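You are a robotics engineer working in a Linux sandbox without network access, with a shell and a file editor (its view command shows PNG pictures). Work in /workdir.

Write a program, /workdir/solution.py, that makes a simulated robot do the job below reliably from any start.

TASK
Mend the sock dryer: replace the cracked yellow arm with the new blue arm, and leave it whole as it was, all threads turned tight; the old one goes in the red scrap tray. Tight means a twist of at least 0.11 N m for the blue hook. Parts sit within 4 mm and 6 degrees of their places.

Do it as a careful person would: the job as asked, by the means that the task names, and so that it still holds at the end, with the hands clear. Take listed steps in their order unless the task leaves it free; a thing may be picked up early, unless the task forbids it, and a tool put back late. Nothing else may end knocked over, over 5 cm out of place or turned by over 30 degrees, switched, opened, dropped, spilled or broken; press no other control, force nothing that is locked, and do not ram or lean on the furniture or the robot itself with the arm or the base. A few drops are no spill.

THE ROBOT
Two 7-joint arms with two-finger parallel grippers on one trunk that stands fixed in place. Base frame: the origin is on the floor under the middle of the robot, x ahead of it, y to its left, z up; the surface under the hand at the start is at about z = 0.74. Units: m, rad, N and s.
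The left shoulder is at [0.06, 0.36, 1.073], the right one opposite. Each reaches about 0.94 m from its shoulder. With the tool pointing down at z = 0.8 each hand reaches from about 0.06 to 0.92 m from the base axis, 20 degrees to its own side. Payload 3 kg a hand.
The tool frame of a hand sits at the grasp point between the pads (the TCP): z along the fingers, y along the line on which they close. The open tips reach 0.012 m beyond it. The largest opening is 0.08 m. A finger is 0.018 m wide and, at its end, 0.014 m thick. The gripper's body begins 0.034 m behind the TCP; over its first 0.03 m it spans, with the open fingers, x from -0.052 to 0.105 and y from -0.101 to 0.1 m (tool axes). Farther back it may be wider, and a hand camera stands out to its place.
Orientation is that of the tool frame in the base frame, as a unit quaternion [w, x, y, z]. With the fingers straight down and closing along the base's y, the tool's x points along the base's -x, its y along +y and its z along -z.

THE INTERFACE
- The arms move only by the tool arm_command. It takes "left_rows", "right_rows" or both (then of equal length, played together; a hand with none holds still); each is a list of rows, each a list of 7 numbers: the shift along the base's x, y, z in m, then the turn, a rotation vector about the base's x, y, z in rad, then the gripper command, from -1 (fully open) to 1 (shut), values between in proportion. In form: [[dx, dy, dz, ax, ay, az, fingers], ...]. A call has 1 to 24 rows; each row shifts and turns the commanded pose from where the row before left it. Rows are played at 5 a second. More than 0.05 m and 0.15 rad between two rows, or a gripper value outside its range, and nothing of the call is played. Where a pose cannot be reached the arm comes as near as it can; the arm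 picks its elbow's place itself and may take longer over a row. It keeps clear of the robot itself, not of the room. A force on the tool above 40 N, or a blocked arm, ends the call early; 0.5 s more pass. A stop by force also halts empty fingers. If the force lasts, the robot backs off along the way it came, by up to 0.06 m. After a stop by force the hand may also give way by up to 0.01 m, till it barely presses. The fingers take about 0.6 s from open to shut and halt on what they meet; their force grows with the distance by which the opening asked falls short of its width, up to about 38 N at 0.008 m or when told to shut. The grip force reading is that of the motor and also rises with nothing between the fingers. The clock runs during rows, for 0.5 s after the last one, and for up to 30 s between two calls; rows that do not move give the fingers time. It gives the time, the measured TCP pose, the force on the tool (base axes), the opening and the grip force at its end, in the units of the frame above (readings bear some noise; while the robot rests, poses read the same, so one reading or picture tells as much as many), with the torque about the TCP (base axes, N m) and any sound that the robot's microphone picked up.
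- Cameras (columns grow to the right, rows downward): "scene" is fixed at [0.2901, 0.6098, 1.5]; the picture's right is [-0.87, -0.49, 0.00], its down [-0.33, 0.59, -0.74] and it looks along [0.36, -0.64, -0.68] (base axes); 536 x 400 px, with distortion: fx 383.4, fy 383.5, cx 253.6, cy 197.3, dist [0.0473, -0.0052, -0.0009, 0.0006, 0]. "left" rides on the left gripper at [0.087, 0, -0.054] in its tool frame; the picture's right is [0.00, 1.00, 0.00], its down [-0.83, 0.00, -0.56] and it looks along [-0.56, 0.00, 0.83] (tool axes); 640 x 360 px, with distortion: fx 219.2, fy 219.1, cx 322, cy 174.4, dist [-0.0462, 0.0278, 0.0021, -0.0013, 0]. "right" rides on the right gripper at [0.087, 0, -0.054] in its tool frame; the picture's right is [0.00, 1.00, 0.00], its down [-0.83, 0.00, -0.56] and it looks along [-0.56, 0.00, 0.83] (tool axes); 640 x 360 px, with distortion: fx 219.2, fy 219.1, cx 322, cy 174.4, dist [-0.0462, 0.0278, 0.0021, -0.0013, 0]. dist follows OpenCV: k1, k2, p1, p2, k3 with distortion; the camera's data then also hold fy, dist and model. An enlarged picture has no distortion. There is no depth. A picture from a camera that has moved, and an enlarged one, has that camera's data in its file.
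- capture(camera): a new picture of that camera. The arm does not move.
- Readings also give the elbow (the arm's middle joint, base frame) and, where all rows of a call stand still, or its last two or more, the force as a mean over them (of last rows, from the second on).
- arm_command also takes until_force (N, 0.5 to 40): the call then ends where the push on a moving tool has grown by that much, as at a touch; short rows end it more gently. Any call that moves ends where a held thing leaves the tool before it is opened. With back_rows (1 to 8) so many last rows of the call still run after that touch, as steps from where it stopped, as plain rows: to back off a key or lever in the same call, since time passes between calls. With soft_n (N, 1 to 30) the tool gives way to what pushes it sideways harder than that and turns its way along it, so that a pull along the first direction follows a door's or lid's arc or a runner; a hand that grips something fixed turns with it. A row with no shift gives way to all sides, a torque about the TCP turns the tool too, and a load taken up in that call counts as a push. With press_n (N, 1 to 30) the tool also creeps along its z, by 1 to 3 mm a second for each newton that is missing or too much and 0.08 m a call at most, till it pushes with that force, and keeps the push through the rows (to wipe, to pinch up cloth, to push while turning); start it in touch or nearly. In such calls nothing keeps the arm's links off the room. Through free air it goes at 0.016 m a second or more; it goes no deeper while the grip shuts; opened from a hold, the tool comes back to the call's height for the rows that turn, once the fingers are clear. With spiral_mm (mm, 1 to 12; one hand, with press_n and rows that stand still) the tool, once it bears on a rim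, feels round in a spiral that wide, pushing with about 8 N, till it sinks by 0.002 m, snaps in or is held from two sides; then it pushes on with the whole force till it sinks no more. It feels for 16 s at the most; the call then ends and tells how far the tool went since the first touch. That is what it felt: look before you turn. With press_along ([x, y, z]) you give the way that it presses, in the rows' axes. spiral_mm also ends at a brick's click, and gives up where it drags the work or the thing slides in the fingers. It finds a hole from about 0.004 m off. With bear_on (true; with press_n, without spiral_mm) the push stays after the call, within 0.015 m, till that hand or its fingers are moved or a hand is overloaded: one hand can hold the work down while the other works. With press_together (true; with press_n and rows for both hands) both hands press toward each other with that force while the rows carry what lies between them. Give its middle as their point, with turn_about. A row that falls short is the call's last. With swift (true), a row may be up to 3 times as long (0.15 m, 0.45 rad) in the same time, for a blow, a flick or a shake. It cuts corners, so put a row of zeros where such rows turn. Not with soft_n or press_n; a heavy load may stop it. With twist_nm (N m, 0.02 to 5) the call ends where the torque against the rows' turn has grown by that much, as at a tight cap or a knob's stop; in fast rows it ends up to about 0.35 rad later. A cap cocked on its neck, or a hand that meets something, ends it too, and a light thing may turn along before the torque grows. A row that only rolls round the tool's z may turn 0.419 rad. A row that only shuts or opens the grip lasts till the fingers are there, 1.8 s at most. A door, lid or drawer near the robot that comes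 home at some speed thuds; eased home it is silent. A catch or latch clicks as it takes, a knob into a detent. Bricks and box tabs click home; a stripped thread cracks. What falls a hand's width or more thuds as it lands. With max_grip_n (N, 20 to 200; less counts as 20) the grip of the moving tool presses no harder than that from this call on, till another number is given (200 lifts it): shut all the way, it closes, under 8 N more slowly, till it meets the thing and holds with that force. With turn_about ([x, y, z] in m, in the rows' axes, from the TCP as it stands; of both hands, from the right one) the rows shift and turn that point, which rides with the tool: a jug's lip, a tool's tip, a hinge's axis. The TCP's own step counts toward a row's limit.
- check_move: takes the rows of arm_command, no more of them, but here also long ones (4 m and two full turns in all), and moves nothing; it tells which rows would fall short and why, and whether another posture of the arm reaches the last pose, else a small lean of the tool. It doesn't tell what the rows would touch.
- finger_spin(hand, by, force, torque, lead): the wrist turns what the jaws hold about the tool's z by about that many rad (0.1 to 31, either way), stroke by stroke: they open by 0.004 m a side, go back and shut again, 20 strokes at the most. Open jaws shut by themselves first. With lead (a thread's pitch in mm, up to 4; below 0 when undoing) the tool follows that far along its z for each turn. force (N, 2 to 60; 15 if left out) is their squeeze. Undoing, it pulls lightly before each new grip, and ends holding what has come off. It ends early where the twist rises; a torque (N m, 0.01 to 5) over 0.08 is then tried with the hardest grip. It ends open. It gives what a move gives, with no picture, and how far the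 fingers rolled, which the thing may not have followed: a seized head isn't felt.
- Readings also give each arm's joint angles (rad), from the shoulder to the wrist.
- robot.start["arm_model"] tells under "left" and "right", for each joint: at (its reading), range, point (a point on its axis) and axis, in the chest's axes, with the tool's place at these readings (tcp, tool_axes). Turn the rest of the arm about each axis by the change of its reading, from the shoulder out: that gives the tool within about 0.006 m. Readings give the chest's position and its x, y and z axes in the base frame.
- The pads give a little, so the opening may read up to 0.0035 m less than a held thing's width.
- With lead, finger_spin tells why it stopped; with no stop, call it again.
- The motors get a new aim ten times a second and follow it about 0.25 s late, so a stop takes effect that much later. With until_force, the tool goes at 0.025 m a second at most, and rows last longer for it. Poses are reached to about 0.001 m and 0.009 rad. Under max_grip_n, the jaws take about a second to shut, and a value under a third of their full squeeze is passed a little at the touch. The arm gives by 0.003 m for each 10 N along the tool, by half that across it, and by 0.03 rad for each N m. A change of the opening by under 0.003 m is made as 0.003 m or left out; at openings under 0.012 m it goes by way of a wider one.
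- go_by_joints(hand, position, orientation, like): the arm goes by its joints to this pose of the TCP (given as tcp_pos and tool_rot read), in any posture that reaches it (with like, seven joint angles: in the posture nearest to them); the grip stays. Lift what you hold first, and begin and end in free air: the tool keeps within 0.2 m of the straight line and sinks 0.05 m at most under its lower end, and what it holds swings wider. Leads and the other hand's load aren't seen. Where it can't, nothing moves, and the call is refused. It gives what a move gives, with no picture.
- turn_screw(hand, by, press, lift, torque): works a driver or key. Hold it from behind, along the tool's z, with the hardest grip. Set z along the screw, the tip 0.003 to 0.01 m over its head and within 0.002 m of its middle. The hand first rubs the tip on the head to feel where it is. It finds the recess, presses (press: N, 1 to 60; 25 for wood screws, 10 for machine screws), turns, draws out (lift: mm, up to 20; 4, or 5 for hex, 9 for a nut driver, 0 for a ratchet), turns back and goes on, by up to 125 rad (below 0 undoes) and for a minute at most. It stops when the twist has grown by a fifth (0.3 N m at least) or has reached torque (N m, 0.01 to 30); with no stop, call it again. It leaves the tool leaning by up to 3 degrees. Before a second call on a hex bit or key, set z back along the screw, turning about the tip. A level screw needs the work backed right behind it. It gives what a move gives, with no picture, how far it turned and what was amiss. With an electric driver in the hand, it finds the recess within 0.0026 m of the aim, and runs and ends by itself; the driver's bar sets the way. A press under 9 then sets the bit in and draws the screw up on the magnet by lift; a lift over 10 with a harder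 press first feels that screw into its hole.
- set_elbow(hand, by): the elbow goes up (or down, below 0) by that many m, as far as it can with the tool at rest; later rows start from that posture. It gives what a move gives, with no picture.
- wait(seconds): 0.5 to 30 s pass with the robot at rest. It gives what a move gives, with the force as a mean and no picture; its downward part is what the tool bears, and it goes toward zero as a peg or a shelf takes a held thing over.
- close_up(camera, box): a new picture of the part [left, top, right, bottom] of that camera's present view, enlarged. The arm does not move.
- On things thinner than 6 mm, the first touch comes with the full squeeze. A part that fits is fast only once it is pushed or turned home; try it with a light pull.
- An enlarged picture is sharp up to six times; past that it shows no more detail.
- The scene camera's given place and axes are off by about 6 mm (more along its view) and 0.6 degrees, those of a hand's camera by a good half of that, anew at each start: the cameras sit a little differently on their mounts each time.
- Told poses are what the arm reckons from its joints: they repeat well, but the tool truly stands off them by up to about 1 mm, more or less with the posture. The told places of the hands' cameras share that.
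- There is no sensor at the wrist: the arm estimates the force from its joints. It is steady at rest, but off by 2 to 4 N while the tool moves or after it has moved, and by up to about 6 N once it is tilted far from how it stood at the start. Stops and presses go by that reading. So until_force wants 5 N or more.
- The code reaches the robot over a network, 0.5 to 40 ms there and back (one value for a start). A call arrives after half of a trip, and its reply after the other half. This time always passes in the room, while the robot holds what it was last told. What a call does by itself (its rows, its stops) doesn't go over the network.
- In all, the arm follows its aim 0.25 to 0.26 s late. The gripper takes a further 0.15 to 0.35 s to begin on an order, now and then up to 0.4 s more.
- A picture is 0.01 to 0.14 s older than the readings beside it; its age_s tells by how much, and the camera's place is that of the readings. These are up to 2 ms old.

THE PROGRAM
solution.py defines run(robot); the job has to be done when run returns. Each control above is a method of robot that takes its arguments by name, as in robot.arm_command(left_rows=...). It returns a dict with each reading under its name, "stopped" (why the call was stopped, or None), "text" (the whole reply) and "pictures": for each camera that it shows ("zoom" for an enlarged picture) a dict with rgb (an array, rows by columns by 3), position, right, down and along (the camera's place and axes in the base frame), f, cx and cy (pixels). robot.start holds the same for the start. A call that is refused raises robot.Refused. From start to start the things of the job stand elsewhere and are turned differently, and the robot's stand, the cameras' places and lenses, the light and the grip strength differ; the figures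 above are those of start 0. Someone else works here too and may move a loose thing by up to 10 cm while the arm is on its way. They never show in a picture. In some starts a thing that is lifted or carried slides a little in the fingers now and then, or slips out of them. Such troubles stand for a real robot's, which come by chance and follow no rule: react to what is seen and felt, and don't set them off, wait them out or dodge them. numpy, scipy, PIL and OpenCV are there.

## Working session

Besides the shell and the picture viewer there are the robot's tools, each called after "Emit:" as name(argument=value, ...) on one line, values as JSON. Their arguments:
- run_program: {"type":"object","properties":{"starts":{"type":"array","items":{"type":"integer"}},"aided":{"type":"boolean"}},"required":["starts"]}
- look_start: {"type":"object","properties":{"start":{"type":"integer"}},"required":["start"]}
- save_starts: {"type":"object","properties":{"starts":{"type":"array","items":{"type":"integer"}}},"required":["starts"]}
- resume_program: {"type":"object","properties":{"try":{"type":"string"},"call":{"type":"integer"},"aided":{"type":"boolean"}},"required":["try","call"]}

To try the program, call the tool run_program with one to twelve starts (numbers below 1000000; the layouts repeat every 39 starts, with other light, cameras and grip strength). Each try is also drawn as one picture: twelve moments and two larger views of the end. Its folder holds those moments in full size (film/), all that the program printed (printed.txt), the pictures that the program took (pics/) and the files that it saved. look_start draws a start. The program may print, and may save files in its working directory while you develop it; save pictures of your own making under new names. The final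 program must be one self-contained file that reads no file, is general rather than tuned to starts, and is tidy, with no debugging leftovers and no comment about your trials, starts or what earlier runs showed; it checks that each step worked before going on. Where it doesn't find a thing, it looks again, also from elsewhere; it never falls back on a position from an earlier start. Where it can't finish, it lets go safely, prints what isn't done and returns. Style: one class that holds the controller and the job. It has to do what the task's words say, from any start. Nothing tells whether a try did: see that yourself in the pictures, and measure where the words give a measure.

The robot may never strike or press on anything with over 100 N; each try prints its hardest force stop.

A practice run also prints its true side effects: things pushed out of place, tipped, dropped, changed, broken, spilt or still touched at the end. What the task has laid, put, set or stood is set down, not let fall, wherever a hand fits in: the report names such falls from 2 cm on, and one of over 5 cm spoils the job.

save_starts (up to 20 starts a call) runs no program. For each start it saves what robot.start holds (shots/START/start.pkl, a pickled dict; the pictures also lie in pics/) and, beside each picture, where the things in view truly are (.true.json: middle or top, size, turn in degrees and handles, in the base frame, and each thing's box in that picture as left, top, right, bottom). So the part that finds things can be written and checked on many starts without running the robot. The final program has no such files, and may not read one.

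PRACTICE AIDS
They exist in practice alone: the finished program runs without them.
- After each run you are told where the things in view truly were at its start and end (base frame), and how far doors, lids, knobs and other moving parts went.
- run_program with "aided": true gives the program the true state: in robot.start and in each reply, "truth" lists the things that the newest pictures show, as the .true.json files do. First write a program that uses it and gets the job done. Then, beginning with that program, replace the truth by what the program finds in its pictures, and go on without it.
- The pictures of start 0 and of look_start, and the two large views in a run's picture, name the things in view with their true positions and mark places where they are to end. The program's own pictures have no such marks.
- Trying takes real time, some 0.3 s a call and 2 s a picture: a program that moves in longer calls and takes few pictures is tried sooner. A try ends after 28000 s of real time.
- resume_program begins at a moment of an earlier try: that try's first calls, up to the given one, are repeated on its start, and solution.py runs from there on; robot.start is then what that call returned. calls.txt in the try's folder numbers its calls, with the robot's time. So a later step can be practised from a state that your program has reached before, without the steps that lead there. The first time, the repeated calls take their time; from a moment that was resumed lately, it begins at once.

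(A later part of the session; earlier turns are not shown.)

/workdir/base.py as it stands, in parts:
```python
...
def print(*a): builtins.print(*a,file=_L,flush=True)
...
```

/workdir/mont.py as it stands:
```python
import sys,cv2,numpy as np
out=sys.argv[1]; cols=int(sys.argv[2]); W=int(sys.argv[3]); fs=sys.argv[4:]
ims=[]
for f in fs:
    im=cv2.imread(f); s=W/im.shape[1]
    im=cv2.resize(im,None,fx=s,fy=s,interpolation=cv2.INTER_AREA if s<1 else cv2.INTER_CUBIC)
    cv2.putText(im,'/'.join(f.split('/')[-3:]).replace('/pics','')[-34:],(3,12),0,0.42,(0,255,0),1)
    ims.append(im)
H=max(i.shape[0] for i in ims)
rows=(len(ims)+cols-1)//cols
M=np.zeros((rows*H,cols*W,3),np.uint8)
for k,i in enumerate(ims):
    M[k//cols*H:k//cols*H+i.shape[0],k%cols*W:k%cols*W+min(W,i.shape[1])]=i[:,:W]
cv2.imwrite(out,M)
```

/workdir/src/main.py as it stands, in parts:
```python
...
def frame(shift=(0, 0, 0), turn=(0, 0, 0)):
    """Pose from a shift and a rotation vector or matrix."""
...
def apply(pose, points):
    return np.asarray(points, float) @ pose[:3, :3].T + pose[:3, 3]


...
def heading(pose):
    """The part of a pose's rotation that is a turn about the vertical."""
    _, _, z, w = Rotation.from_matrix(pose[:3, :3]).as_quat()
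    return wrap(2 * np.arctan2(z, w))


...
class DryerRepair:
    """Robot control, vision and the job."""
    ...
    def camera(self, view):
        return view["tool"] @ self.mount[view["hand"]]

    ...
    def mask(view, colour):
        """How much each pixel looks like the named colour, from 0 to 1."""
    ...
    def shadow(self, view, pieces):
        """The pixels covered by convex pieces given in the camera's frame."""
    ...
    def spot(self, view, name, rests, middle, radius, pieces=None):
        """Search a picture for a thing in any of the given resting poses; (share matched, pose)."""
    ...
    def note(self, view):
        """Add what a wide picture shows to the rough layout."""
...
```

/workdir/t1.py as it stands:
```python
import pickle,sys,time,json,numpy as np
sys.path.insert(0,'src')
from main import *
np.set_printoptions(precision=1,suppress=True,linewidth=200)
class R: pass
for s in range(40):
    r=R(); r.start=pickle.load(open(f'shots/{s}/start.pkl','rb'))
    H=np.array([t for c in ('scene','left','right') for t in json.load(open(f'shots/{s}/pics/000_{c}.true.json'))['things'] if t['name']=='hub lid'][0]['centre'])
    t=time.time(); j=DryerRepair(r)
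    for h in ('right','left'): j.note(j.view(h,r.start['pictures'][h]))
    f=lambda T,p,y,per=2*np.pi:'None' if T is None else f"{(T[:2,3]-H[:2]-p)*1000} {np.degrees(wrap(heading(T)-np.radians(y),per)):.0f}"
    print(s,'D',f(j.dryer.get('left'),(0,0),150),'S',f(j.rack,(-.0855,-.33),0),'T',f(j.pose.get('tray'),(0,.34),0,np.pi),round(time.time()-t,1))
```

```bash
cd /workdir && sed -n 345,482p src/main.py
```

```text
            red, blue = logs[..., 0] - logs[..., 1], logs[..., 2] - logs[..., 1]
            dark = np.percentile(logs[::4, ::4, 1], 75) - logs[..., 1]
            tests = {"blue": [(blue - red, 0.2, 0.55)],
                     "yellow": [(blue, -0.38, -0.52), (red, 0.35, 0.25)],
                     "red": [(red, 0.55, 0.8)],
                     "brown": [(red, 0.22, 0.32), (red, 0.8, 0.6)],
                     "grey": [(blue - red, -0.32, -0.18), (blue - red, 0.4, 0.2), (dark, 1.1, 0.8)],
                     "black": [(dark, 0.6, 1.1), (abs(blue - red), 0.6, 0.4)],
                     "table": [(np.hypot(red - 0.12, blue + 0.26), 0.17, 0.11), (dark, 1.0, 0.8)]}[colour]
            view["masks"][colour] = np.float32(np.prod(
                [np.clip((value - no) / (yes - no), 0, 1) for value, no, yes in tests], axis=0))
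        return view["masks"][colour]

    def shadow(self, view, pieces):
        """The pixels covered by convex pieces given in the camera's frame."""
        image = np.zeros_like(view["seen"])
        for piece in pieces:
            if piece[:, 2].max() > 0.012:
                corners = np.clip(self.pixels(view, piece), -4000, 4000) * 8
                cv2.fillConvexPoly(image, cv2.convexHull(corners.round().astype(np.int32)), 1, shift=3)
        return image

    @staticmethod
    def fingers(opening, margin=0.0012):
        """The two pads and the two finger stems in the tool's frame."""
        pads, stems = [], []
        for side in (1, -1):
            def across(near, far):
                return side * (opening / 2 + near), side * (opening / 2 + far)
            pads.append(box((-0.0092 - margin, 0.0088 + margin), across(0.0001, 0.0093 + 5 * margin),
                            (-0.0052 - margin, 0.0095 + margin)))
            stems.append(np.vstack([box((-0.0105, 0.0105), across(0.008, 0.018), (-0.012, -0.004)),
                                    box((-0.014, 0.014), across(0.014, 0.04), (-0.06, -0.034))]))
        return pads, stems

    def in_the_way(self, view, pieces=()):
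        """The fingers and the given pieces of the room, in the camera's frame."""
        to_camera = inv(self.mount[view["hand"]])
        pads, stems = self.fingers(view["opening"])
        return ([apply(to_camera, piece) for piece in pads + stems]
                + [apply(to_camera @ inv(view["tool"]), piece) for piece in pieces])

    # ------------------------------------------------------------------ fitting models

    def outline(self, view, pose, pieces, hiders):
        """Points on a model's visible outline (in its own frame) and the outward directions there."""
        placed = [apply(pose, piece) for piece in pieces]
        points, normals = [np.zeros((0, 3))], [np.zeros((0, 2))]
        for piece, corners in zip(pieces, placed):
            if corners[:, 2].min() < 0.012:
                continue
            flat = self.pixels(view, corners)
            a = cv2.convexHull(np.float32(flat), returnPoints=False).ravel()
            b = np.roll(a, -1)
            sides = flat[b] - flat[a]
            lengths = norm(sides, axis=1)
            ends = np.r_[0, np.cumsum(lengths)]
            along = np.arange(2.5, ends[-1], 5)
            i = np.searchsorted(ends, along) - 1
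            t = (along - ends[i]) / lengths[i]
            t = t * corners[a[i], 2] / (t * corners[a[i], 2] + (1 - t) * corners[b[i], 2])
            points.append(piece[a[i]] + t[:, None] * (piece[b[i]] - piece[a[i]]))
            normals.append(sides[i, ::-1] * (1, -1) / lengths[i, None])
        points, normals = np.vstack(points), np.vstack(normals)
        flat = self.pixels(view, apply(pose, points))
        clear = view["seen"] & ~self.shadow(view, hiders)
        free = clear & ~self.shadow(view, placed)
        keep = (self.sample(clear, flat - 2 * normals) > 0) & (self.sample(free, flat + 3 * normals) > 0)
        return points[keep], normals[keep]

    @staticmethod
    def sample(image, pixels):
        """The image's values at the nearest pixels; 0 outside it."""
        column, row = np.moveaxis(pixels.round().astype(int), -1, 0)
        rows, columns = image.shape
        inside = (column >= 0) & (column < columns) & (row >= 0) & (row < rows)
        return image[row.clip(0, rows - 1), column.clip(0, columns - 1)] * inside

    def edges(self, view, colour, pixels, normals, reach):
        """Along each normal: how far off the colour ends, and whether it does within reach."""
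        half = int(np.ceil(reach.max())) + 6
        steps = np.arange(-half, half + 1)
        grid = [np.float32(pixels[:, k:k + 1] + normals[:, k:k + 1] * steps) for k in (0, 1)]
        member, rgb = (cv2.remap(image, *grid, cv2.INTER_LINEAR, borderMode=cv2.BORDER_REPLICATE)
                       for image in (self.mask(view, colour), view["rgb"]))
        drop = cv2.filter2D(member, -1, np.float32([[1, 1, 1, 0, 0, 0, -1, -1, -1]]) / 3,
                            borderType=cv2.BORDER_REPLICATE)
        slope = norm(np.gradient(rgb, axis=1), axis=2)
        off = np.abs(steps) / reach[:, None]
        score = np.maximum(drop, 0) * np.sqrt(slope) * (1 - off ** 2 / 2) * (off <= 1)
        row = np.arange(len(pixels))
        best = score.argmax(1).clip(3, 2 * half - 3)
        found = (drop[row, best] > 0.35) & (score[row, best] > 0)
        best += slope[row[:, None], best[:, None] + (-1, 0, 1)].argmax(1) - 1
        a, b, c = (slope[row, best + k] for k in (-1, 0, 1))
        return steps[best] + np.clip((a - c) / (2 * np.minimum(a - 2 * b + c, -1e-3)), -1, 1), found

    def fit(self, models, poses, doubt, reach=0.008):
        """Find the parameters that lay the models' outlines on the edges in their pictures.

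        models: (view, pieces, colour, hiders) each; poses(parameters): each model's pose in its
        camera's frame; doubt: how far from zero each parameter may plausibly be.
        Returns the parameters and, for each model, the share of its outline that was matched.
        """
        doubt = np.array(doubt, float)
        x = np.zeros(len(doubt))
        for reach in np.r_[np.geomspace(reach, 0.0012, 5), 0.0012]:
            matches = []
            for (view, pieces, colour, hiders), pose in zip(models, poses(x * doubt)):
                points, normals = self.outline(view, pose, pieces, hiders)
                placed = apply(pose, points)
                flat, scale = self.pixels(view, placed), view["f"] / placed[:, 2]
                offset, found = np.zeros(0), np.zeros(0, bool)
                if len(points):
                    offset, found = self.edges(view, colour, flat, normals, np.maximum(reach * scale, 2.5))
                matches.append((points[found], normals[found], (flat + normals * offset[:, None])[found],
                                scale[found], len(points)))

            def misfit(x):
                return np.concatenate([((self.pixels(model[0], apply(pose, match[0])) - match[2]) * match[1]).sum(1)
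                                       for model, pose, match in zip(models, poses(x * doubt), matches)])

            scale = np.concatenate([match[3] for match in matches])
            noise = np.hypot(0.35, 0.0001 * scale)
            errors = misfit(x)
            slopes = np.stack([(misfit(x + 1e-3 * unit) - errors) / 1e-3 for unit in np.eye(len(x))], 1)
            step = np.zeros(len(x))
            for round_ in range(8):
                width = np.maximum(0.5 * reach * scale * 0.7 ** round_, 1.5 * noise)
                weight = 0.2 / (noise * (1 + ((errors + slopes @ step) / width) ** 2)) ** 2
                step = -np.linalg.solve(slopes.T @ (slopes * weight[:, None]) + np.eye(len(x)),
                                        slopes.T @ (weight * errors) + x)
            x = x + step
        hits = np.split(np.abs(misfit(x)) < 3.5 * noise, np.cumsum([len(match[0]) for match in matches])[:-1])
        return x * doubt, np.array([hit.sum() / max(match[4], 15) for hit, match in zip(hits, matches)])

    def refine(self, views, pieces, colour, pose, doubt, axes=None, hiders=(), reach=0.008):
        """Fit one model's pose; doubt is its shift and turn along the given axes."""
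```

View /workdir/start0/pics/000_scene.png

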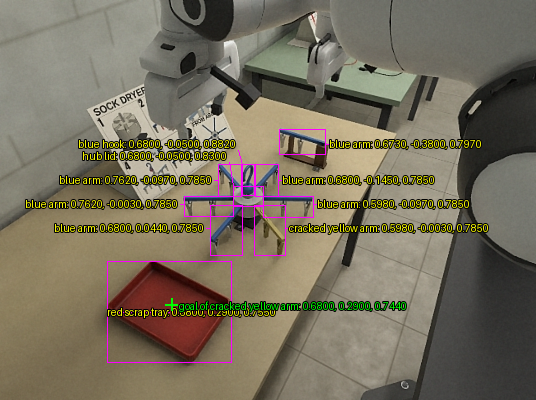

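```bash
cd /workdir && cat e10.py | head -80; ls runs; cat vis0.py | head -150
```

```text
def run(robot):
    b=B(robot)
    T={t['name']:t for t in robot.start['truth']}
    H=np.array(T['hub lid']['centre']); H[2]=0
    b.move('left',[0.35,0.5,1.1],DOWN)
    for h,sg in (('right',-1),('left',1)):
        b.move(h,H+[-0.15,sg*0.15,1.0],Rz(np.pi if h=='right' else -np.pi)@DOWN if False else DOWN,g=-1)
        b.move(h,H+[-0.22,sg*0.16,0.9],Ry(0.0)@DOWN)
        for g in (-1,0,0.8):
            b.rows(h,[[0,0,0,0,0,0,g]]*5)
            b.snap(h,'fw')
            b.snap(h,'fz',box=[162,180,482,360])
            if g>-1: b.snap(h,'fzz',box=[222,208,422,320])
        b.move(h,H+[-0.22,sg*0.16,1.0],g=-1)
        for yaw,z,dx in ((0,1.03,-0.02),(0,0.96,-0.02),(-sg*90,0.96,0),(-sg*180,0.96,0)):
            if abs(yaw)==180: b.move(h,H+[dx,0,z],Rz(np.radians(yaw*0.75))@DOWN)
            b.move(h,H+[dx,0,z],Rz(np.radians(yaw))@DOWN)
            b.snap(h,'dw')
            b.snap(h,'dz',H+[0,0,0.86],0.09)
        b.move(h,H+[-0.1,0,1.0],Rz(-sg*np.pi/2)@DOWN)
        b.move(h,H+[-0.1,0,1.0],DOWN)
        if h=='right':
            b.lookat(h,H+[-0.2,0,0.93],H+[0,0,0.86])
            b.snap(h,'sw'); b.snap(h,'sz',H+[0,0,0.872],0.11)
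            b.move(h,H+[-0.1,0,1.0],DOWN)
        b.move(h,[0.35,sg*0.5,1.1],DOWN)
    b.save()
002_start1
004_start0
005_start0
006_start0
007_start0
008_start0
009_start0
010_start13
011_start0
012_start0
013_start0
014_start0
014_start20
014_start3
014_start8
"""scratch version of the fitter, used to measure part dimensions"""
import numpy as np, cv2, pickle
from scipy.spatial.transform import Rotation as Rot
def q2R(q): return Rot.from_quat([q[1],q[2],q[3],q[0]]).as_matrix()
def frame(p=(0,0,0),r=(0,0,0)):
    T=np.eye(4); T[:3,3]=p; r=np.asarray(r,float); T[:3,:3]=r if r.ndim==2 else cv2.Rodrigues(r)[0]; return T
inv=np.linalg.inv
def apply(T,P): return np.asarray(P)@T[:3,:3].T+T[:3,3]
def box(x,y,z,r=0.):
    pts=[]
    for sx,X in zip((1,-1),x):
        for sy,Y in zip((1,-1),y):
            for sz,Z in zip((1,-1),z):
                if r==0: pts.append((X,Y,Z)); continue
                for d in ((0,1,1),(1,0,1),(1,1,0),(.3,.3,1),(.3,1,.3),(1,.3,.3)):
                    pts.append((X+sx*r*d[0],Y+sy*r*d[1],Z+sz*r*d[2]))
    return np.array(pts)
def lathe(prof,n=24,ph=0):
    a=np.arange(n)*2*np.pi/n+ph
    return np.vstack([np.c_[r*np.cos(a),r*np.sin(a),np.full(n,z)] for r,z in prof])
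def wire(path,r):
    path=np.array(path); t=np.gradient(path,axis=0); t/=np.linalg.norm(t,axis=1)[:,None]
    a=np.arange(12)*np.pi/6
    rings=[np.c_[p[0]-r*np.cos(a)*d[1],r*np.sin(a),p[1]+r*np.cos(a)*d[0]] for p,d in zip(path,t)]
    return [np.vstack(rings[i:i+2]) for i in range(len(rings)-1)]
def mkview(d,link,gain):
    c=d['pic']; img=c['rgb']; f=c['f']
    if 'dist' in c:
        K=np.array([[f,0,c['cx']],[0,c['fy'],c['cy']],[0,0,1]]); K2=K.copy(); K2[1,1]=f
        img=cv2.undistort(img,K,np.array(c['dist']),None,K2)
    img=cv2.GaussianBlur(img.astype(np.float32),(0,0),0.7)*gain.astype(np.float32)
    return dict(img=img,f=f,c=np.array([c['cx'],c['cy']]),tool=camT(c)@inv(link),op=d['op'],tag=d['tag'],hand=d['hand'],masks={})
def camT(c):
    return frame(c['position'],Rot.from_matrix(np.array([c['right'],c['down'],c['along']]).T).as_matrix())
def link_of(db,h):
    Ts=[inv(frame(d['pos'],q2R(d['rot'])))@camT(d['pic']) for d in db if d['hand']==h]
    return frame(np.mean([T[:3,3] for T in Ts],0),Rot.from_matrix([T[:3,:3] for T in Ts]).mean().as_matrix())
def gain_of(db,h):
    im=[d for d in db if d['hand']==h and d['tag']=='dw'][0]['pic']['rgb'][:200,100:540].reshape(-1,3)
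    t=np.median(im,0); return np.array([136,120,91])/t
def member(v,col):
    if col not in v['masks']:
        L=np.log(cv2.GaussianBlur(v['img'],(0,0),0.8)+6); r=L[...,0]-L[...,1]; b=L[...,2]-L[...,1]
        ramp=lambda x,a,c: np.clip((x-a)/(c-a),0,1)
        m={'blue':lambda:ramp(b-r,0.2,0.55),'yellow':lambda:ramp(-b,0.38,0.52)*ramp(-r,-0.35,-0.25),
           'red':lambda:ramp(r,0.55,0.8),'grey':lambda:ramp(b-r,-0.32,-0.18)*ramp(r-b,-0.4,-0.2),
           'black':lambda:ramp(-L[...,1]+np.log(np.percentile(v['img'][::4,::4,1],75)),0.6,1.1)*ramp(-abs(b-r),-0.6,-0.4)}[col]()
        v['masks'][col]=m.astype(np.float32)
    return v['masks'][col]
def pix(v,P): return P[:,:2]/np.maximum(P[:,2:],0.01)*v['f']+v['c']
def outline(v,T,parts,block=(),step=5):
    Hh,W=v['img'].shape[:2]
    cover=np.zeros((Hh,W),np.uint8); hid=np.zeros((Hh,W),np.uint8)
    for B in block:
        cv2.fillConvexPoly(hid,cv2.convexHull(np.clip(pix(v,B),-9e3,9e3).round().astype(np.int32)),1)
    ids=[];N=[]
    for k,V in enumerate(parts):
        C=apply(T,V)
        if C[:,2].min()<0.012: continue
        U=pix(v,C); i=cv2.convexHull(U.astype(np.float32),returnPoints=False).ravel(); j=np.roll(i,-1)
        cv2.fillConvexPoly(cover,(U[i]*8).round().astype(np.int32),1,shift=3)
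        E=U[j]-U[i]; L=np.linalg.norm(E,axis=1); s=np.r_[0,np.cumsum(L)]
        t=np.arange(step/2,s[-1],step); e=np.searchsorted(s,t)-1; a=(t-s[e])/L[e]
        za,zb=C[i[e],2],C[j[e],2]; a=a*za/(a*za+(1-a)*zb)
        ids.append(np.c_[np.full(len(e),k),i[e],j[e],a]); N.append(np.c_[E[e,1],-E[e,0]]/L[e,None])
    if not ids: return np.zeros((0,4)),np.zeros((0,2))
    ids=np.vstack(ids);N=np.vstack(N); U=pix(v,apply(T,points(parts,ids)))
    ok=(U[:,0]>6)&(U[:,0]<W-7)&(U[:,1]>6)&(U[:,1]<Hh-7)&((U[:,1]-v['c'][1])/v['f']<0.76)
    ids,N,U=ids[ok],N[ok],U[ok]
    o=(U+3*N).round().astype(int); q=(U-2*N).round().astype(int)
    ok=(cover[o[:,1],o[:,0]]==0)&(hid[o[:,1],o[:,0]]==0)&(hid[q[:,1],q[:,0]]==0)
    return ids[ok],N[ok]
def points(parts,ids):
    off=np.r_[0,np.cumsum([len(p) for p in parts])][ids[:,0].astype(int)]; V=np.vstack(parts)
    return V[off+ids[:,1].astype(int)]*(1-ids[:,3:])+V[off+ids[:,2].astype(int)]*ids[:,3:]
def edges(v,U,N,reach,col):
    K=int(np.ceil(reach.max()))+6; t=np.arange(-K,K+1,dtype=np.float32)
    X=(U[:,:1]+N[:,:1]*t).astype(np.float32); Y=(U[:,1:]+N[:,1:]*t).astype(np.float32)
    m=cv2.remap(member(v,col),X,Y,cv2.INTER_LINEAR,borderMode=cv2.BORDER_REPLICATE)
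    rgb=cv2.remap(v['img'],X,Y,cv2.INTER_LINEAR,borderMode=cv2.BORDER_REPLICATE)
    S=cv2.filter2D(m,-1,np.array([[1,1,1,0,0,0,-1,-1,-1]],np.float32)/3,borderType=cv2.BORDER_REPLICATE)
    g=np.linalg.norm(np.gradient(rgb,axis=1),axis=2)
    sc=np.where(np.abs(t)<=reach[:,None],np.maximum(S,0)*np.sqrt(g)*(1-0.5*(t/reach[:,None])**2),0)
    k=np.clip(sc.argmax(1),3,2*K-3); r=np.arange(len(U)); good=(S[r,k]>0.35)&(sc[r,k]>0)
    k=k+g[r[:,None],k[:,None]+np.arange(-1,2)].argmax(1)-1
    a,b,c=g[r,k-1],g[r,k],g[r,k+1]
    return t[k]+np.clip(0.5*(a-c)/np.minimum(a-2*b+c,-1e-3),-1,1),good
def fit(scene,x0,sig,reaches=(0.008,0.005,0.003,0.002,0.0012,0.0012),draw=None):
    """scene(x) -> list of (view, T obj->cam, parts, colour, blockers in cam frame)"""
    x0=np.array(x0,float); x=x0.copy(); sig=np.array(sig,float)
    for reach in reaches:
        obs=[];tot=0
        for v,T,parts,col,block in scene(x):
            ids,N=outline(v,T,parts,block); tot+=len(ids)
            if len(ids)==0: obs.append(None); continue
            C=apply(T,points(parts,ids)); U=pix(v,C); pm=v['f']/C[:,2]
            d,good=edges(v,U,N,np.maximum(reach*pm,2.5),col)
            obs.append((ids[good],N[good],(U+N*d[:,None])[good],np.hypot(0.35,0.0001*pm[good]),pm[good]))
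        def res(x):
            return np.concatenate([((pix(v,apply(T,points(parts,o[0])))-o[2])*o[1]).sum(1) for (v,T,parts,_,_),o in zip(scene(x),obs) if o is not None])
        s=np.concatenate([o[3] for o in obs if o is not None]); pm=np.concatenate([o[4] for o in obs if o is not None])
        r=res(x); J=np.stack([(res(x+np.eye(len(x))[i]*sig[i]*1e-3)-r)/1e-3 for i in range(len(x))],1); dx=np.zeros(len(x))
        for it in range(8):
            e=r+J@dx; c=np.maximum(reach*pm*0.5*0.7**it,1.5*s); w=1/(1+(e/c)**2)**2/s**2/5
            dx=-np.linalg.solve(J.T@(J*w[:,None])+np.eye(len(x)),J.T@(w*r)+(x-x0)/sig)
        x=x+dx*sig
    e=res(x)
    if draw:
        ims={}
        for (v,T,parts,col,block),o in zip(scene(x),obs):
            im=ims.setdefault(id(v),cv2.resize(np.clip(v['img'],0,255).astype(np.uint8),None,fx=1.5,fy=1.5))
            if o is None: continue
            U=pix(v,apply(T,points(parts,o[0]))); d=((o[2]-U)*o[1]).sum(1)
            for u,n,k in zip(U,o[1],d):
                a=(u+0.5)*1.5-0.5; cv2.line(im,tuple((a*8).astype(int)),tuple(((a+n*k*6)*8).astype(int)),(255,0,0),1,cv2.LINE_AA,3); cv2.circle(im,tuple((a*8).astype(int)),8,(0,255,0),-1,shift=3)
        draw.extend(ims.values())
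    return x,np.mean(np.abs(e)<3*s)*len(e)/max(tot,1),np.median(np.abs(e))
def sheet(ims,cols,name,W=960):
    ims=[cv2.resize(i,(W,W*9//16),interpolation=cv2.INTER_AREA) for i in ims if i is not None]
    while len(ims)%cols: ims.append(ims[0]*0)
    cv2.imwrite(name,np.vstack([np.hstack(ims[i:i+cols]) for i in range(0,len(ims),cols)])[...,::-1])
```

```bash
cd /workdir && sed -n 318,346p src/main.py; ls runs/004_start0 runs/004_start0/pics | head -40; cat shots/0/pics/000_left.true.json | head -60
```

```text
    def look(self, hand, points=None):
        """Take a picture with a hand's camera; given points, an enlarged one that holds them."""
        if points is None:
            return self.view(hand, self.robot.capture(camera=hand)["pictures"][hand])
        wide = self.robot.start["pictures"][hand]
        size = np.array(wide["rgb"].shape[1::-1])
        lens = {"f": wide["f"], "centre": np.array([wide["cx"], wide["cy"]])}
        pixels = np.clip(self.pixels(lens, apply(inv(self.tool(hand) @ self.mount[hand]), points)), 0, size)
        low, high = pixels.min(0), pixels.max(0)
        span = size * np.clip(((high - low + 30) / size).max(), 0.2, 0.9)
        corner = np.clip((low + high - span) / 2, 0, size - span)
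        reply = self.robot.close_up(camera=hand, box=[int(v) for v in (*corner, *(corner + span))])
        return self.view(hand, reply["pictures"]["zoom"])

    def camera(self, view):
        return view["tool"] @ self.mount[view["hand"]]

    @staticmethod
    def pixels(view, points):
        """Picture coordinates of points given in the camera's frame."""
        return points[..., :2] / np.maximum(points[..., 2:], 0.01) * view["f"] + view["centre"]

    @staticmethod
    def mask(view, colour):
        """How much each pixel looks like the named colour, from 0 to 1."""
        if colour not in view["masks"]:
            logs = np.log(cv2.GaussianBlur(view["rgb"], (0, 0), 0.8) + 6)
            red, blue = logs[..., 0] - logs[..., 1], logs[..., 2] - logs[..., 1]
            dark = np.percentile(logs[::4, ::4, 1], 75) - logs[..., 1]
runs/004_start0:
calls.txt
film
film.png
pics
printed.txt
solution.py

runs/004_start0/pics:
000_left.json
000_left.png
000_right.json
000_right.png
000_scene.json
000_scene.png
001_zoom.json
001_zoom.png
004_right.json
004_right.png
007_right.json
007_right.png
008_zoom.json
008_zoom.png
009_zoom.json
009_zoom.png
010_zoom.json
010_zoom.png
011_zoom.json
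011_zoom.png
012_zoom.json
012_zoom.png
014_right.json
014_right.png
015_zoom.json
015_zoom.png
017_right.json
017_right.png
018_zoom.json
018_zoom.png
{"time_s": 0.0, "things": [{"name": "blue arm", "centre": [0.68, -0.145, 0.785], "size": [0.157, 0.01, 0.07], "yaw": -90.0, "tilt": 1, "foot_top_z": [0.748, 0.821], "box": [119, 94, 189, 109]}, {"name": "blue arm", "centre": [0.762, -0.097, 0.785], "size": [0.157, 0.01, 0.07], "yaw": -30.0, "tilt": 1, "foot_top_z": [0.748, 0.821], "box": [190, 124, 216, 173]}, {"name": "blue arm", "centre": [0.762, -0.003, 0.785], "size": [0.157, 0.01, 0.07], "yaw": 30.0, "tilt": 1, "foot_top_z": [0.748, 0.821], "box": [225, 120, 274, 173]}, {"name": "blue arm", "centre": [0.68, 0.044, 0.785], "size": [0.157, 0.01, 0.07], "yaw": 90.0, "tilt": 1, "foot_top_z": [0.748, 0.821], "box": [232, 93, 306, 108]}, {"name": "blue arm", "centre": [0.673, -0.38, 0.797], "size": [0.157, 0.01, 0.07], "yaw": 0.0, "tilt": 0, "foot_top_z": [0.762, 0.832], "box": [-47, 41, 84, 144]}, {"name": "blue arm", "centre": [0.598, -0.097, 0.785], "size": [0.157, 0.01, 0.07], "yaw": -150.0, "tilt": 1, "foot_top_z": [0.748, 0.821], "box": [121, 0, 199, 87]}, {"name": "hub lid", "centre": [0.68, -0.05, 0.83], "size": [0.08, 0.076, 0.018], "yaw": -90.0, "tilt": 0, "foot_top_z": [0.821, 0.839], "box": [187, 82, 234, 128]}, {"name": "blue hook", "centre": [0.68, -0.05, 0.882], "size": [0.052, 0.03, 0.085], "yaw": -90.0, "tilt": 0, "foot_top_z": [0.839, 0.924], "box": [172, 100, 215, 129]}, {"name": "cracked yellow arm", "centre": [0.598, -0.003, 0.785], "size": [0.157, 0.01, 0.07], "yaw": 150.0, "tilt": 1, "foot_top_z": [0.748, 0.821], "box": [215, 2, 255, 87]}, {"name": "scrap tray", "top": [0.68, 0.29, 0.744], "size": [0.142, 0.222], "yaw": -90.0}, {"name": "red scrap tray",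 "centre": [0.68, 0.29, 0.755], "size": [0.15, 0.23, 0.03], "yaw": -90.0, "tilt": 0, "foot_top_z": [0.74, 0.77], "box": [347, 31, 441, 149]}]}
```

```bash
cd /workdir && python3 mont.py m.png 3 640 shots/8/pics/000_right.png shots/21/pics/000_right.png shots/22/pics/000_right.png shots/24/pics/000_right.png shots/25/pics/000_right.png shots/26/pics/000_right.png shots/27/pics/000_right.png shots/31/pics/000_right.png shots/33/pics/000_right.png
```

```text
(no output)
```

View /workdir/m.png

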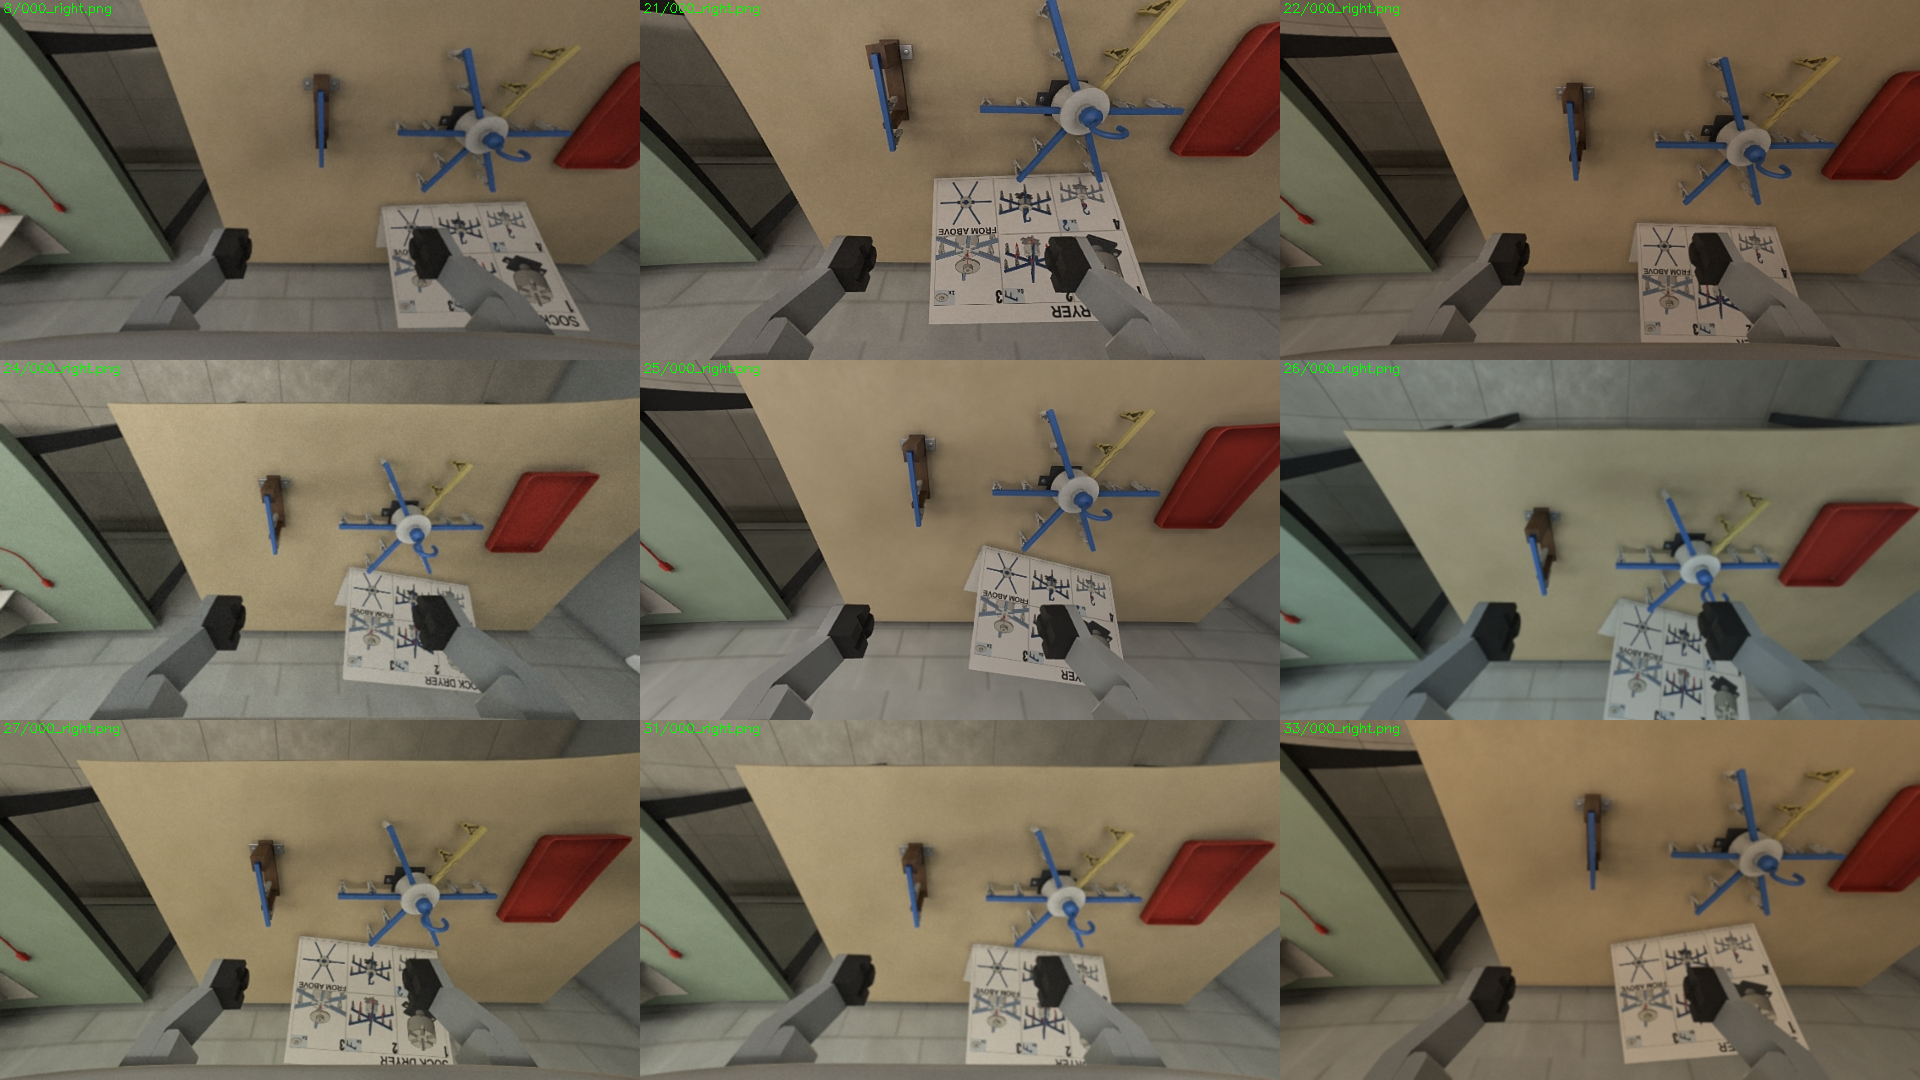

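View /workdir/runs/004_start0/pics/001_zoom.png

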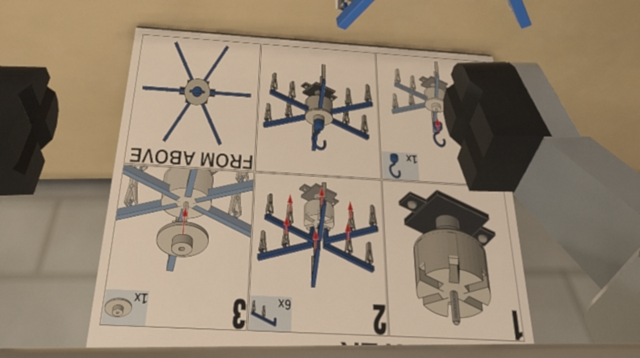

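```bash
cd /workdir && cat > t2.py <<'EOF'
import pickle,sys,time,json,numpy as np
sys.path.insert(0,'src')
from main import *
np.set_printoptions(precision=2,suppress=True,linewidth=200)
class R: pass
for s in [0,1,8,21,22,24,25,26,27,31,33]:
    r=R(); r.start=pickle.load(open(f'shots/{s}/start.pkl','rb'))
    j=DryerRepair(r)
    view=j.view('right',r.start['pictures']['right']); j.note(view); j.pose.pop('new arm',None); j.rack=None
    share, pose = j.spot(view, "new arm", [frame((0, 0, j.RACK_HEIGHT))], j.dryer['right'][:3, 3], 0.6, [j.BAR])
    poses = [pose, pose @ frame((0.157, 0, 0), (0, 0, np.pi))]
    out=[]
    for p in poses:
        sh=j.shadow(view, [apply(inv(j.camera(view)) @ p, j.RACK[0])]) > 0
        L=np.log(view['rgb'][sh]+6)
        out.append((round(float(j.mask(view,'brown')[sh].mean()),2),np.median(L[:,0]-L[:,1]).round(2),np.median(view['rgb'][sh],0).round()))
    print(s,round(share,2),pose[:3,3]-j.dryer['right'][:3,3],round(np.degrees(heading(pose))),out)
EOF
python3 t2.py
```

```text
0 0.69 [-0.08 -0.33  0.01] 0 [(0.32, np.float32(0.26), array([62., 49., 37.], dtype=float32)), (0.08, np.float32(0.12), array([102.,  97.,  85.], dtype=float32))]
1 0.79 [-0.08 -0.33  0.01] 2 [(0.15, np.float32(0.23), array([60., 49., 37.], dtype=float32)), (0.01, np.float32(0.11), array([113., 103.,  90.], dtype=float32))]
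8 0.97 [-0.08 -0.32  0.01] 0 [(0.05, np.float32(0.2), array([69., 55., 43.], dtype=float32)), (0.0, np.float32(0.07), array([84., 86., 92.], dtype=float32))]
21 0.73 [-0.09 -0.33  0.01] 0 [(0.14, np.float32(0.22), array([64., 53., 47.], dtype=float32)), (0.02, np.float32(0.11), array([107.,  96.,  83.], dtype=float32))]
22 0.89 [-0.09 -0.32  0.01] 0 [(0.18, np.float32(0.23), array([63., 51., 37.], dtype=float32)), (0.06, np.float32(0.09), array([78., 79., 90.], dtype=float32))]
24 0.89 [-0.09 -0.33  0.01] 1 [(0.18, np.float32(0.22), array([60., 48., 38.], dtype=float32)), (0.04, np.float32(0.11), array([86., 86., 85.], dtype=float32))]
25 0.76 [-0.09 -0.33  0.01] 2 [(0.1, np.float32(0.22), array([70., 57., 45.], dtype=float32)), (0.05, np.float32(0.1), array([88., 84., 84.], dtype=float32))]
26 0.78 [-0.08 -0.33  0.01] 1 [(0.34, np.float32(0.25), array([57., 42., 29.], dtype=float32)), (0.08, np.float32(0.12), array([81., 84., 82.], dtype=float32))]
27 0.72 [-0.09 -0.33  0.01] 2 [(0.26, np.float32(0.24), array([65., 50., 37.], dtype=float32)), (0.08, np.float32(0.11), array([90., 89., 86.], dtype=float32))]
31 0.68 [-0.09 -0.32  0.01] 0 [(0.24, np.float32(0.23), array([59., 45., 32.], dtype=float32)), (0.04, np.float32(0.11), array([102.,  98.,  91.], dtype=float32))]
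33 0.94 [-0.09 -0.33  0.01] 0 [(0.09, np.float32(0.21), array([70., 56., 42.], dtype=float32)), (0.0, np.float32(0.06), array([73., 74., 88.], dtype=float32))]
```

```bash
cd /workdir && python3 - <<'EOF'
s=open('src/main.py').read()
s=s.replace('''"brown": [(red, 0.22, 0.32), (red, 0.8, 0.6)],''','''"brown": [(red, 0.08, 0.16), (red, 0.8, 0.6), (dark, 0.3, 0.55)],''')
open('src/main.py','w').write(s)
EOF
python3 t2.py | cut -c1-200; python3 t1.py
```

```text
0 0.69 [-0.08 -0.33  0.01] 0 [(0.79, np.float32(0.26), array([62., 49., 37.], dtype=float32)), (0.2, np.float32(0.12), array([102.,  97.,  85.], dtype=float32))]
1 0.79 [-0.08 -0.33  0.01] 2 [(0.68, np.float32(0.23), array([60., 49., 37.], dtype=float32)), (0.09, np.float32(0.11), array([113., 103.,  90.], dtype=float32))]
8 0.97 [-0.08 -0.32  0.01] 0 [(0.68, np.float32(0.2), array([69., 55., 43.], dtype=float32)), (0.07, np.float32(0.07), array([84., 86., 92.], dtype=float32))]
21 0.73 [-0.09 -0.33  0.01] 0 [(0.68, np.float32(0.22), array([64., 53., 47.], dtype=float32)), (0.1, np.float32(0.11), array([107.,  96.,  83.], dtype=float32))]
22 0.89 [-0.09 -0.32  0.01] 0 [(0.75, np.float32(0.23), array([63., 51., 37.], dtype=float32)), (0.13, np.float32(0.09), array([78., 79., 90.], dtype=float32))]
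24 0.89 [-0.09 -0.33  0.01] 1 [(0.67, np.float32(0.22), array([60., 48., 38.], dtype=float32)), (0.18, np.float32(0.11), array([86., 86., 85.], dtype=float32))]
25 0.76 [-0.09 -0.33  0.01] 2 [(0.67, np.float32(0.22), array([70., 57., 45.], dtype=float32)), (0.16, np.float32(0.1), array([88., 84., 84.], dtype=float32))]
26 0.78 [-0.08 -0.33  0.01] 1 [(0.8, np.float32(0.25), array([57., 42., 29.], dtype=float32)), (0.25, np.float32(0.12), array([81., 84., 82.], dtype=float32))]
27 0.72 [-0.09 -0.33  0.01] 2 [(0.66, np.float32(0.24), array([65., 50., 37.], dtype=float32)), (0.21, np.float32(0.11), array([90., 89., 86.], dtype=float32))]
31 0.68 [-0.09 -0.32  0.01] 0 [(0.77, np.float32(0.23), array([59., 45., 32.], dtype=float32)), (0.15, np.float32(0.11), array([102.,  98.,  91.], dtype=float32))]
33 0.94 [-0.09 -0.33  0.01] 0 [(0.71, np.float32(0.21), array([70., 56., 42.], dtype=float32)), (0.1, np.float32(0.06), array([73., 74., 88.], dtype=float32))]
0 D [-6.9 -5.7] 2 S [-2.9 -1.6] 0 T [-10.2 -14.7] 1 0.4
1 D [-7.1 -5.2] 2 S [ 3.2 -3.6] 2 T [-8.8 -6.7] -1 0.4
2 D [-6.2 -6.8] 2 S [ 2.7 -1.1] 0 T [ -6.6 -17.1] 0 0.4
3 D [-1.3 -1.3] -2 S [-2.2  2.3] -0 T [-8.1  5.5] 0 0.6
4 D [-5.4 -0.8] 2 S [ 0.7 -0.8] 1 T [-8.6 -8.1] 1 0.4
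5 D [ 3.5 -5.1] -2 S [ 4.1 -2.2] -1 T [ 8.4 -8.2] -0 0.4
6 D [-4.  -4.5] -2 S [2.1 4.1] -0 T [-3.9 -6.7] -3 0.4
7 D [ 3.6 -7.4] -2 S [ 2.  -5.4] -1 T [ 2.9 -8.6] -3 0.4
8 D [-7.1 -0.9] 2 S [-5.9  5.1] 0 T [-8.7 -6.6] 0 0.4
9 D [ 0.7 -0.2] -2 S [3.  0.5] -0 T [-5.3 -1.7] -0 0.4
10 D [-0.3 -5.8] -2 S [-0.2  0.7] -0 T [  2.4 -12.7] -1 0.4
11 D [-4.2 -7.8] 2 S [-7.8  0.3] -0 T [ -5.7 -18.3] -0 0.4
12 D [-0.4 -3.2] -2 S [-4.5 -2.5] 2 T [-1.9 -4.1] -3 0.4
13 D [ 3.6 -8.7] -2 S [-2.6 -1.4] -0 T [  6.4 -16.7] -0 0.4
14 D [-10.2  -7. ] 2 S [-9.1 -4.1] 1 T [-14.2 -13.8] 0 0.4
15 D [-1.9 -1.8] -2 S [-6.4  2.7] -0 T [-4.7  7.6] -1 0.4
16 D [-1.6  1. ] -2 S [0.9 2.4] -0 T [ 1.4 -4. ] -1 0.4
17 D [3.7 2.9] 2 S [ 3.9 -3.2] -0 T [ 6.4 13.5] 0 0.4
18 D [ 2.8 -4.3] 2 S [ 3.7 -4.3] 0 T [-1.3 -8.2] -2 0.4
19 D [-1.  -3.9] 2 S [-0.3 -5.7] -0 T [ -2.1 -10.3] -1 0.4
20 D [-7.6 -2.3] 2 S [-10.5   6.3] -0 T [ -8.  -10.5] -1 0.4
21 D [-5.  -2.8] -2 S [-6.   0.2] 0 T [-6.5 -7.6] -0 0.4
22 D [-4.4 -2.3] 2 S [-5.2  3.7] 0 T [-6.1 -9.9] 0 0.4
23 D [-7.2  0.3] 2 S [-2.1  6.1] 0 T [-10.1  -7.4] 1 0.4
24 D [-8.2 -0.8] -2 S [-11.   -0.1] 1 T [-10.  -2.] -1 0.4
25 D [ 0.5 -2.3] 2 S [ 0.1 -4.6] 2 T [-0.2 -6.9] -1 0.4
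26 D [-8.7  2.7] 2 S [-6.1  0.6] 1 T [-6.5 -0.6] 0 0.6
27 D [ 1.  -4.6] 2 S [ 0.2 -1. ] 2 T [ -1.4 -10.9] -0 0.4
28 D [-6.2 -3.5] 2 S [-4.3  0.9] 0 T [-10.   -6.2] -3 0.4
29 D [-2.2 -4.1] -2 S [-0.7 -1.7] -2 T [ -1.8 -10.7] -0 0.4
30 D [-0.1 -0.1] -2 S [-3.4  4.4] -0 T [ 1.2 -5.8] -1 0.4
31 D [-1.9 -7.4] -2 S [-2.4 -0.5] 0 T [-2.5 -3.6] -1 0.4
32 D [-7.2 -2. ] -2 S [-9.2  4.7] 0 T [-8.2 -9.8] -0 0.4
33 D [ 3.7 -3.8] -2 S [-4.2 -3.2] -0 T [ 5.6 -9.5] -0 0.4
34 D [ 1.9 -2.9] -2 S [1.7 2. ] -2 T [-2.3 -2.9] 2 0.4
35 D [ -8. -11.] 2 S [-6.  -0.8] 0 T [ -7.8 -18.9] 0 0.4
36 D [-8.9 -4.8] 2 S [-4.7 -6.6] 0 T [-12.  -13.7] -0 0.4
37 D [-5.2 -8.6] -2 S [-6.2  0. ] 0 T [ -5.5 -11.5] -1 0.4
38 D [-2.5 -0.2] 2 S [-0.   1.2] 0 T [-5.2 -0.5] -3 0.4
39 D [-9.9 -5.8] 2 S [-12.1  -4.2] 2 T [-10.9 -10.6] 0 0.4
```

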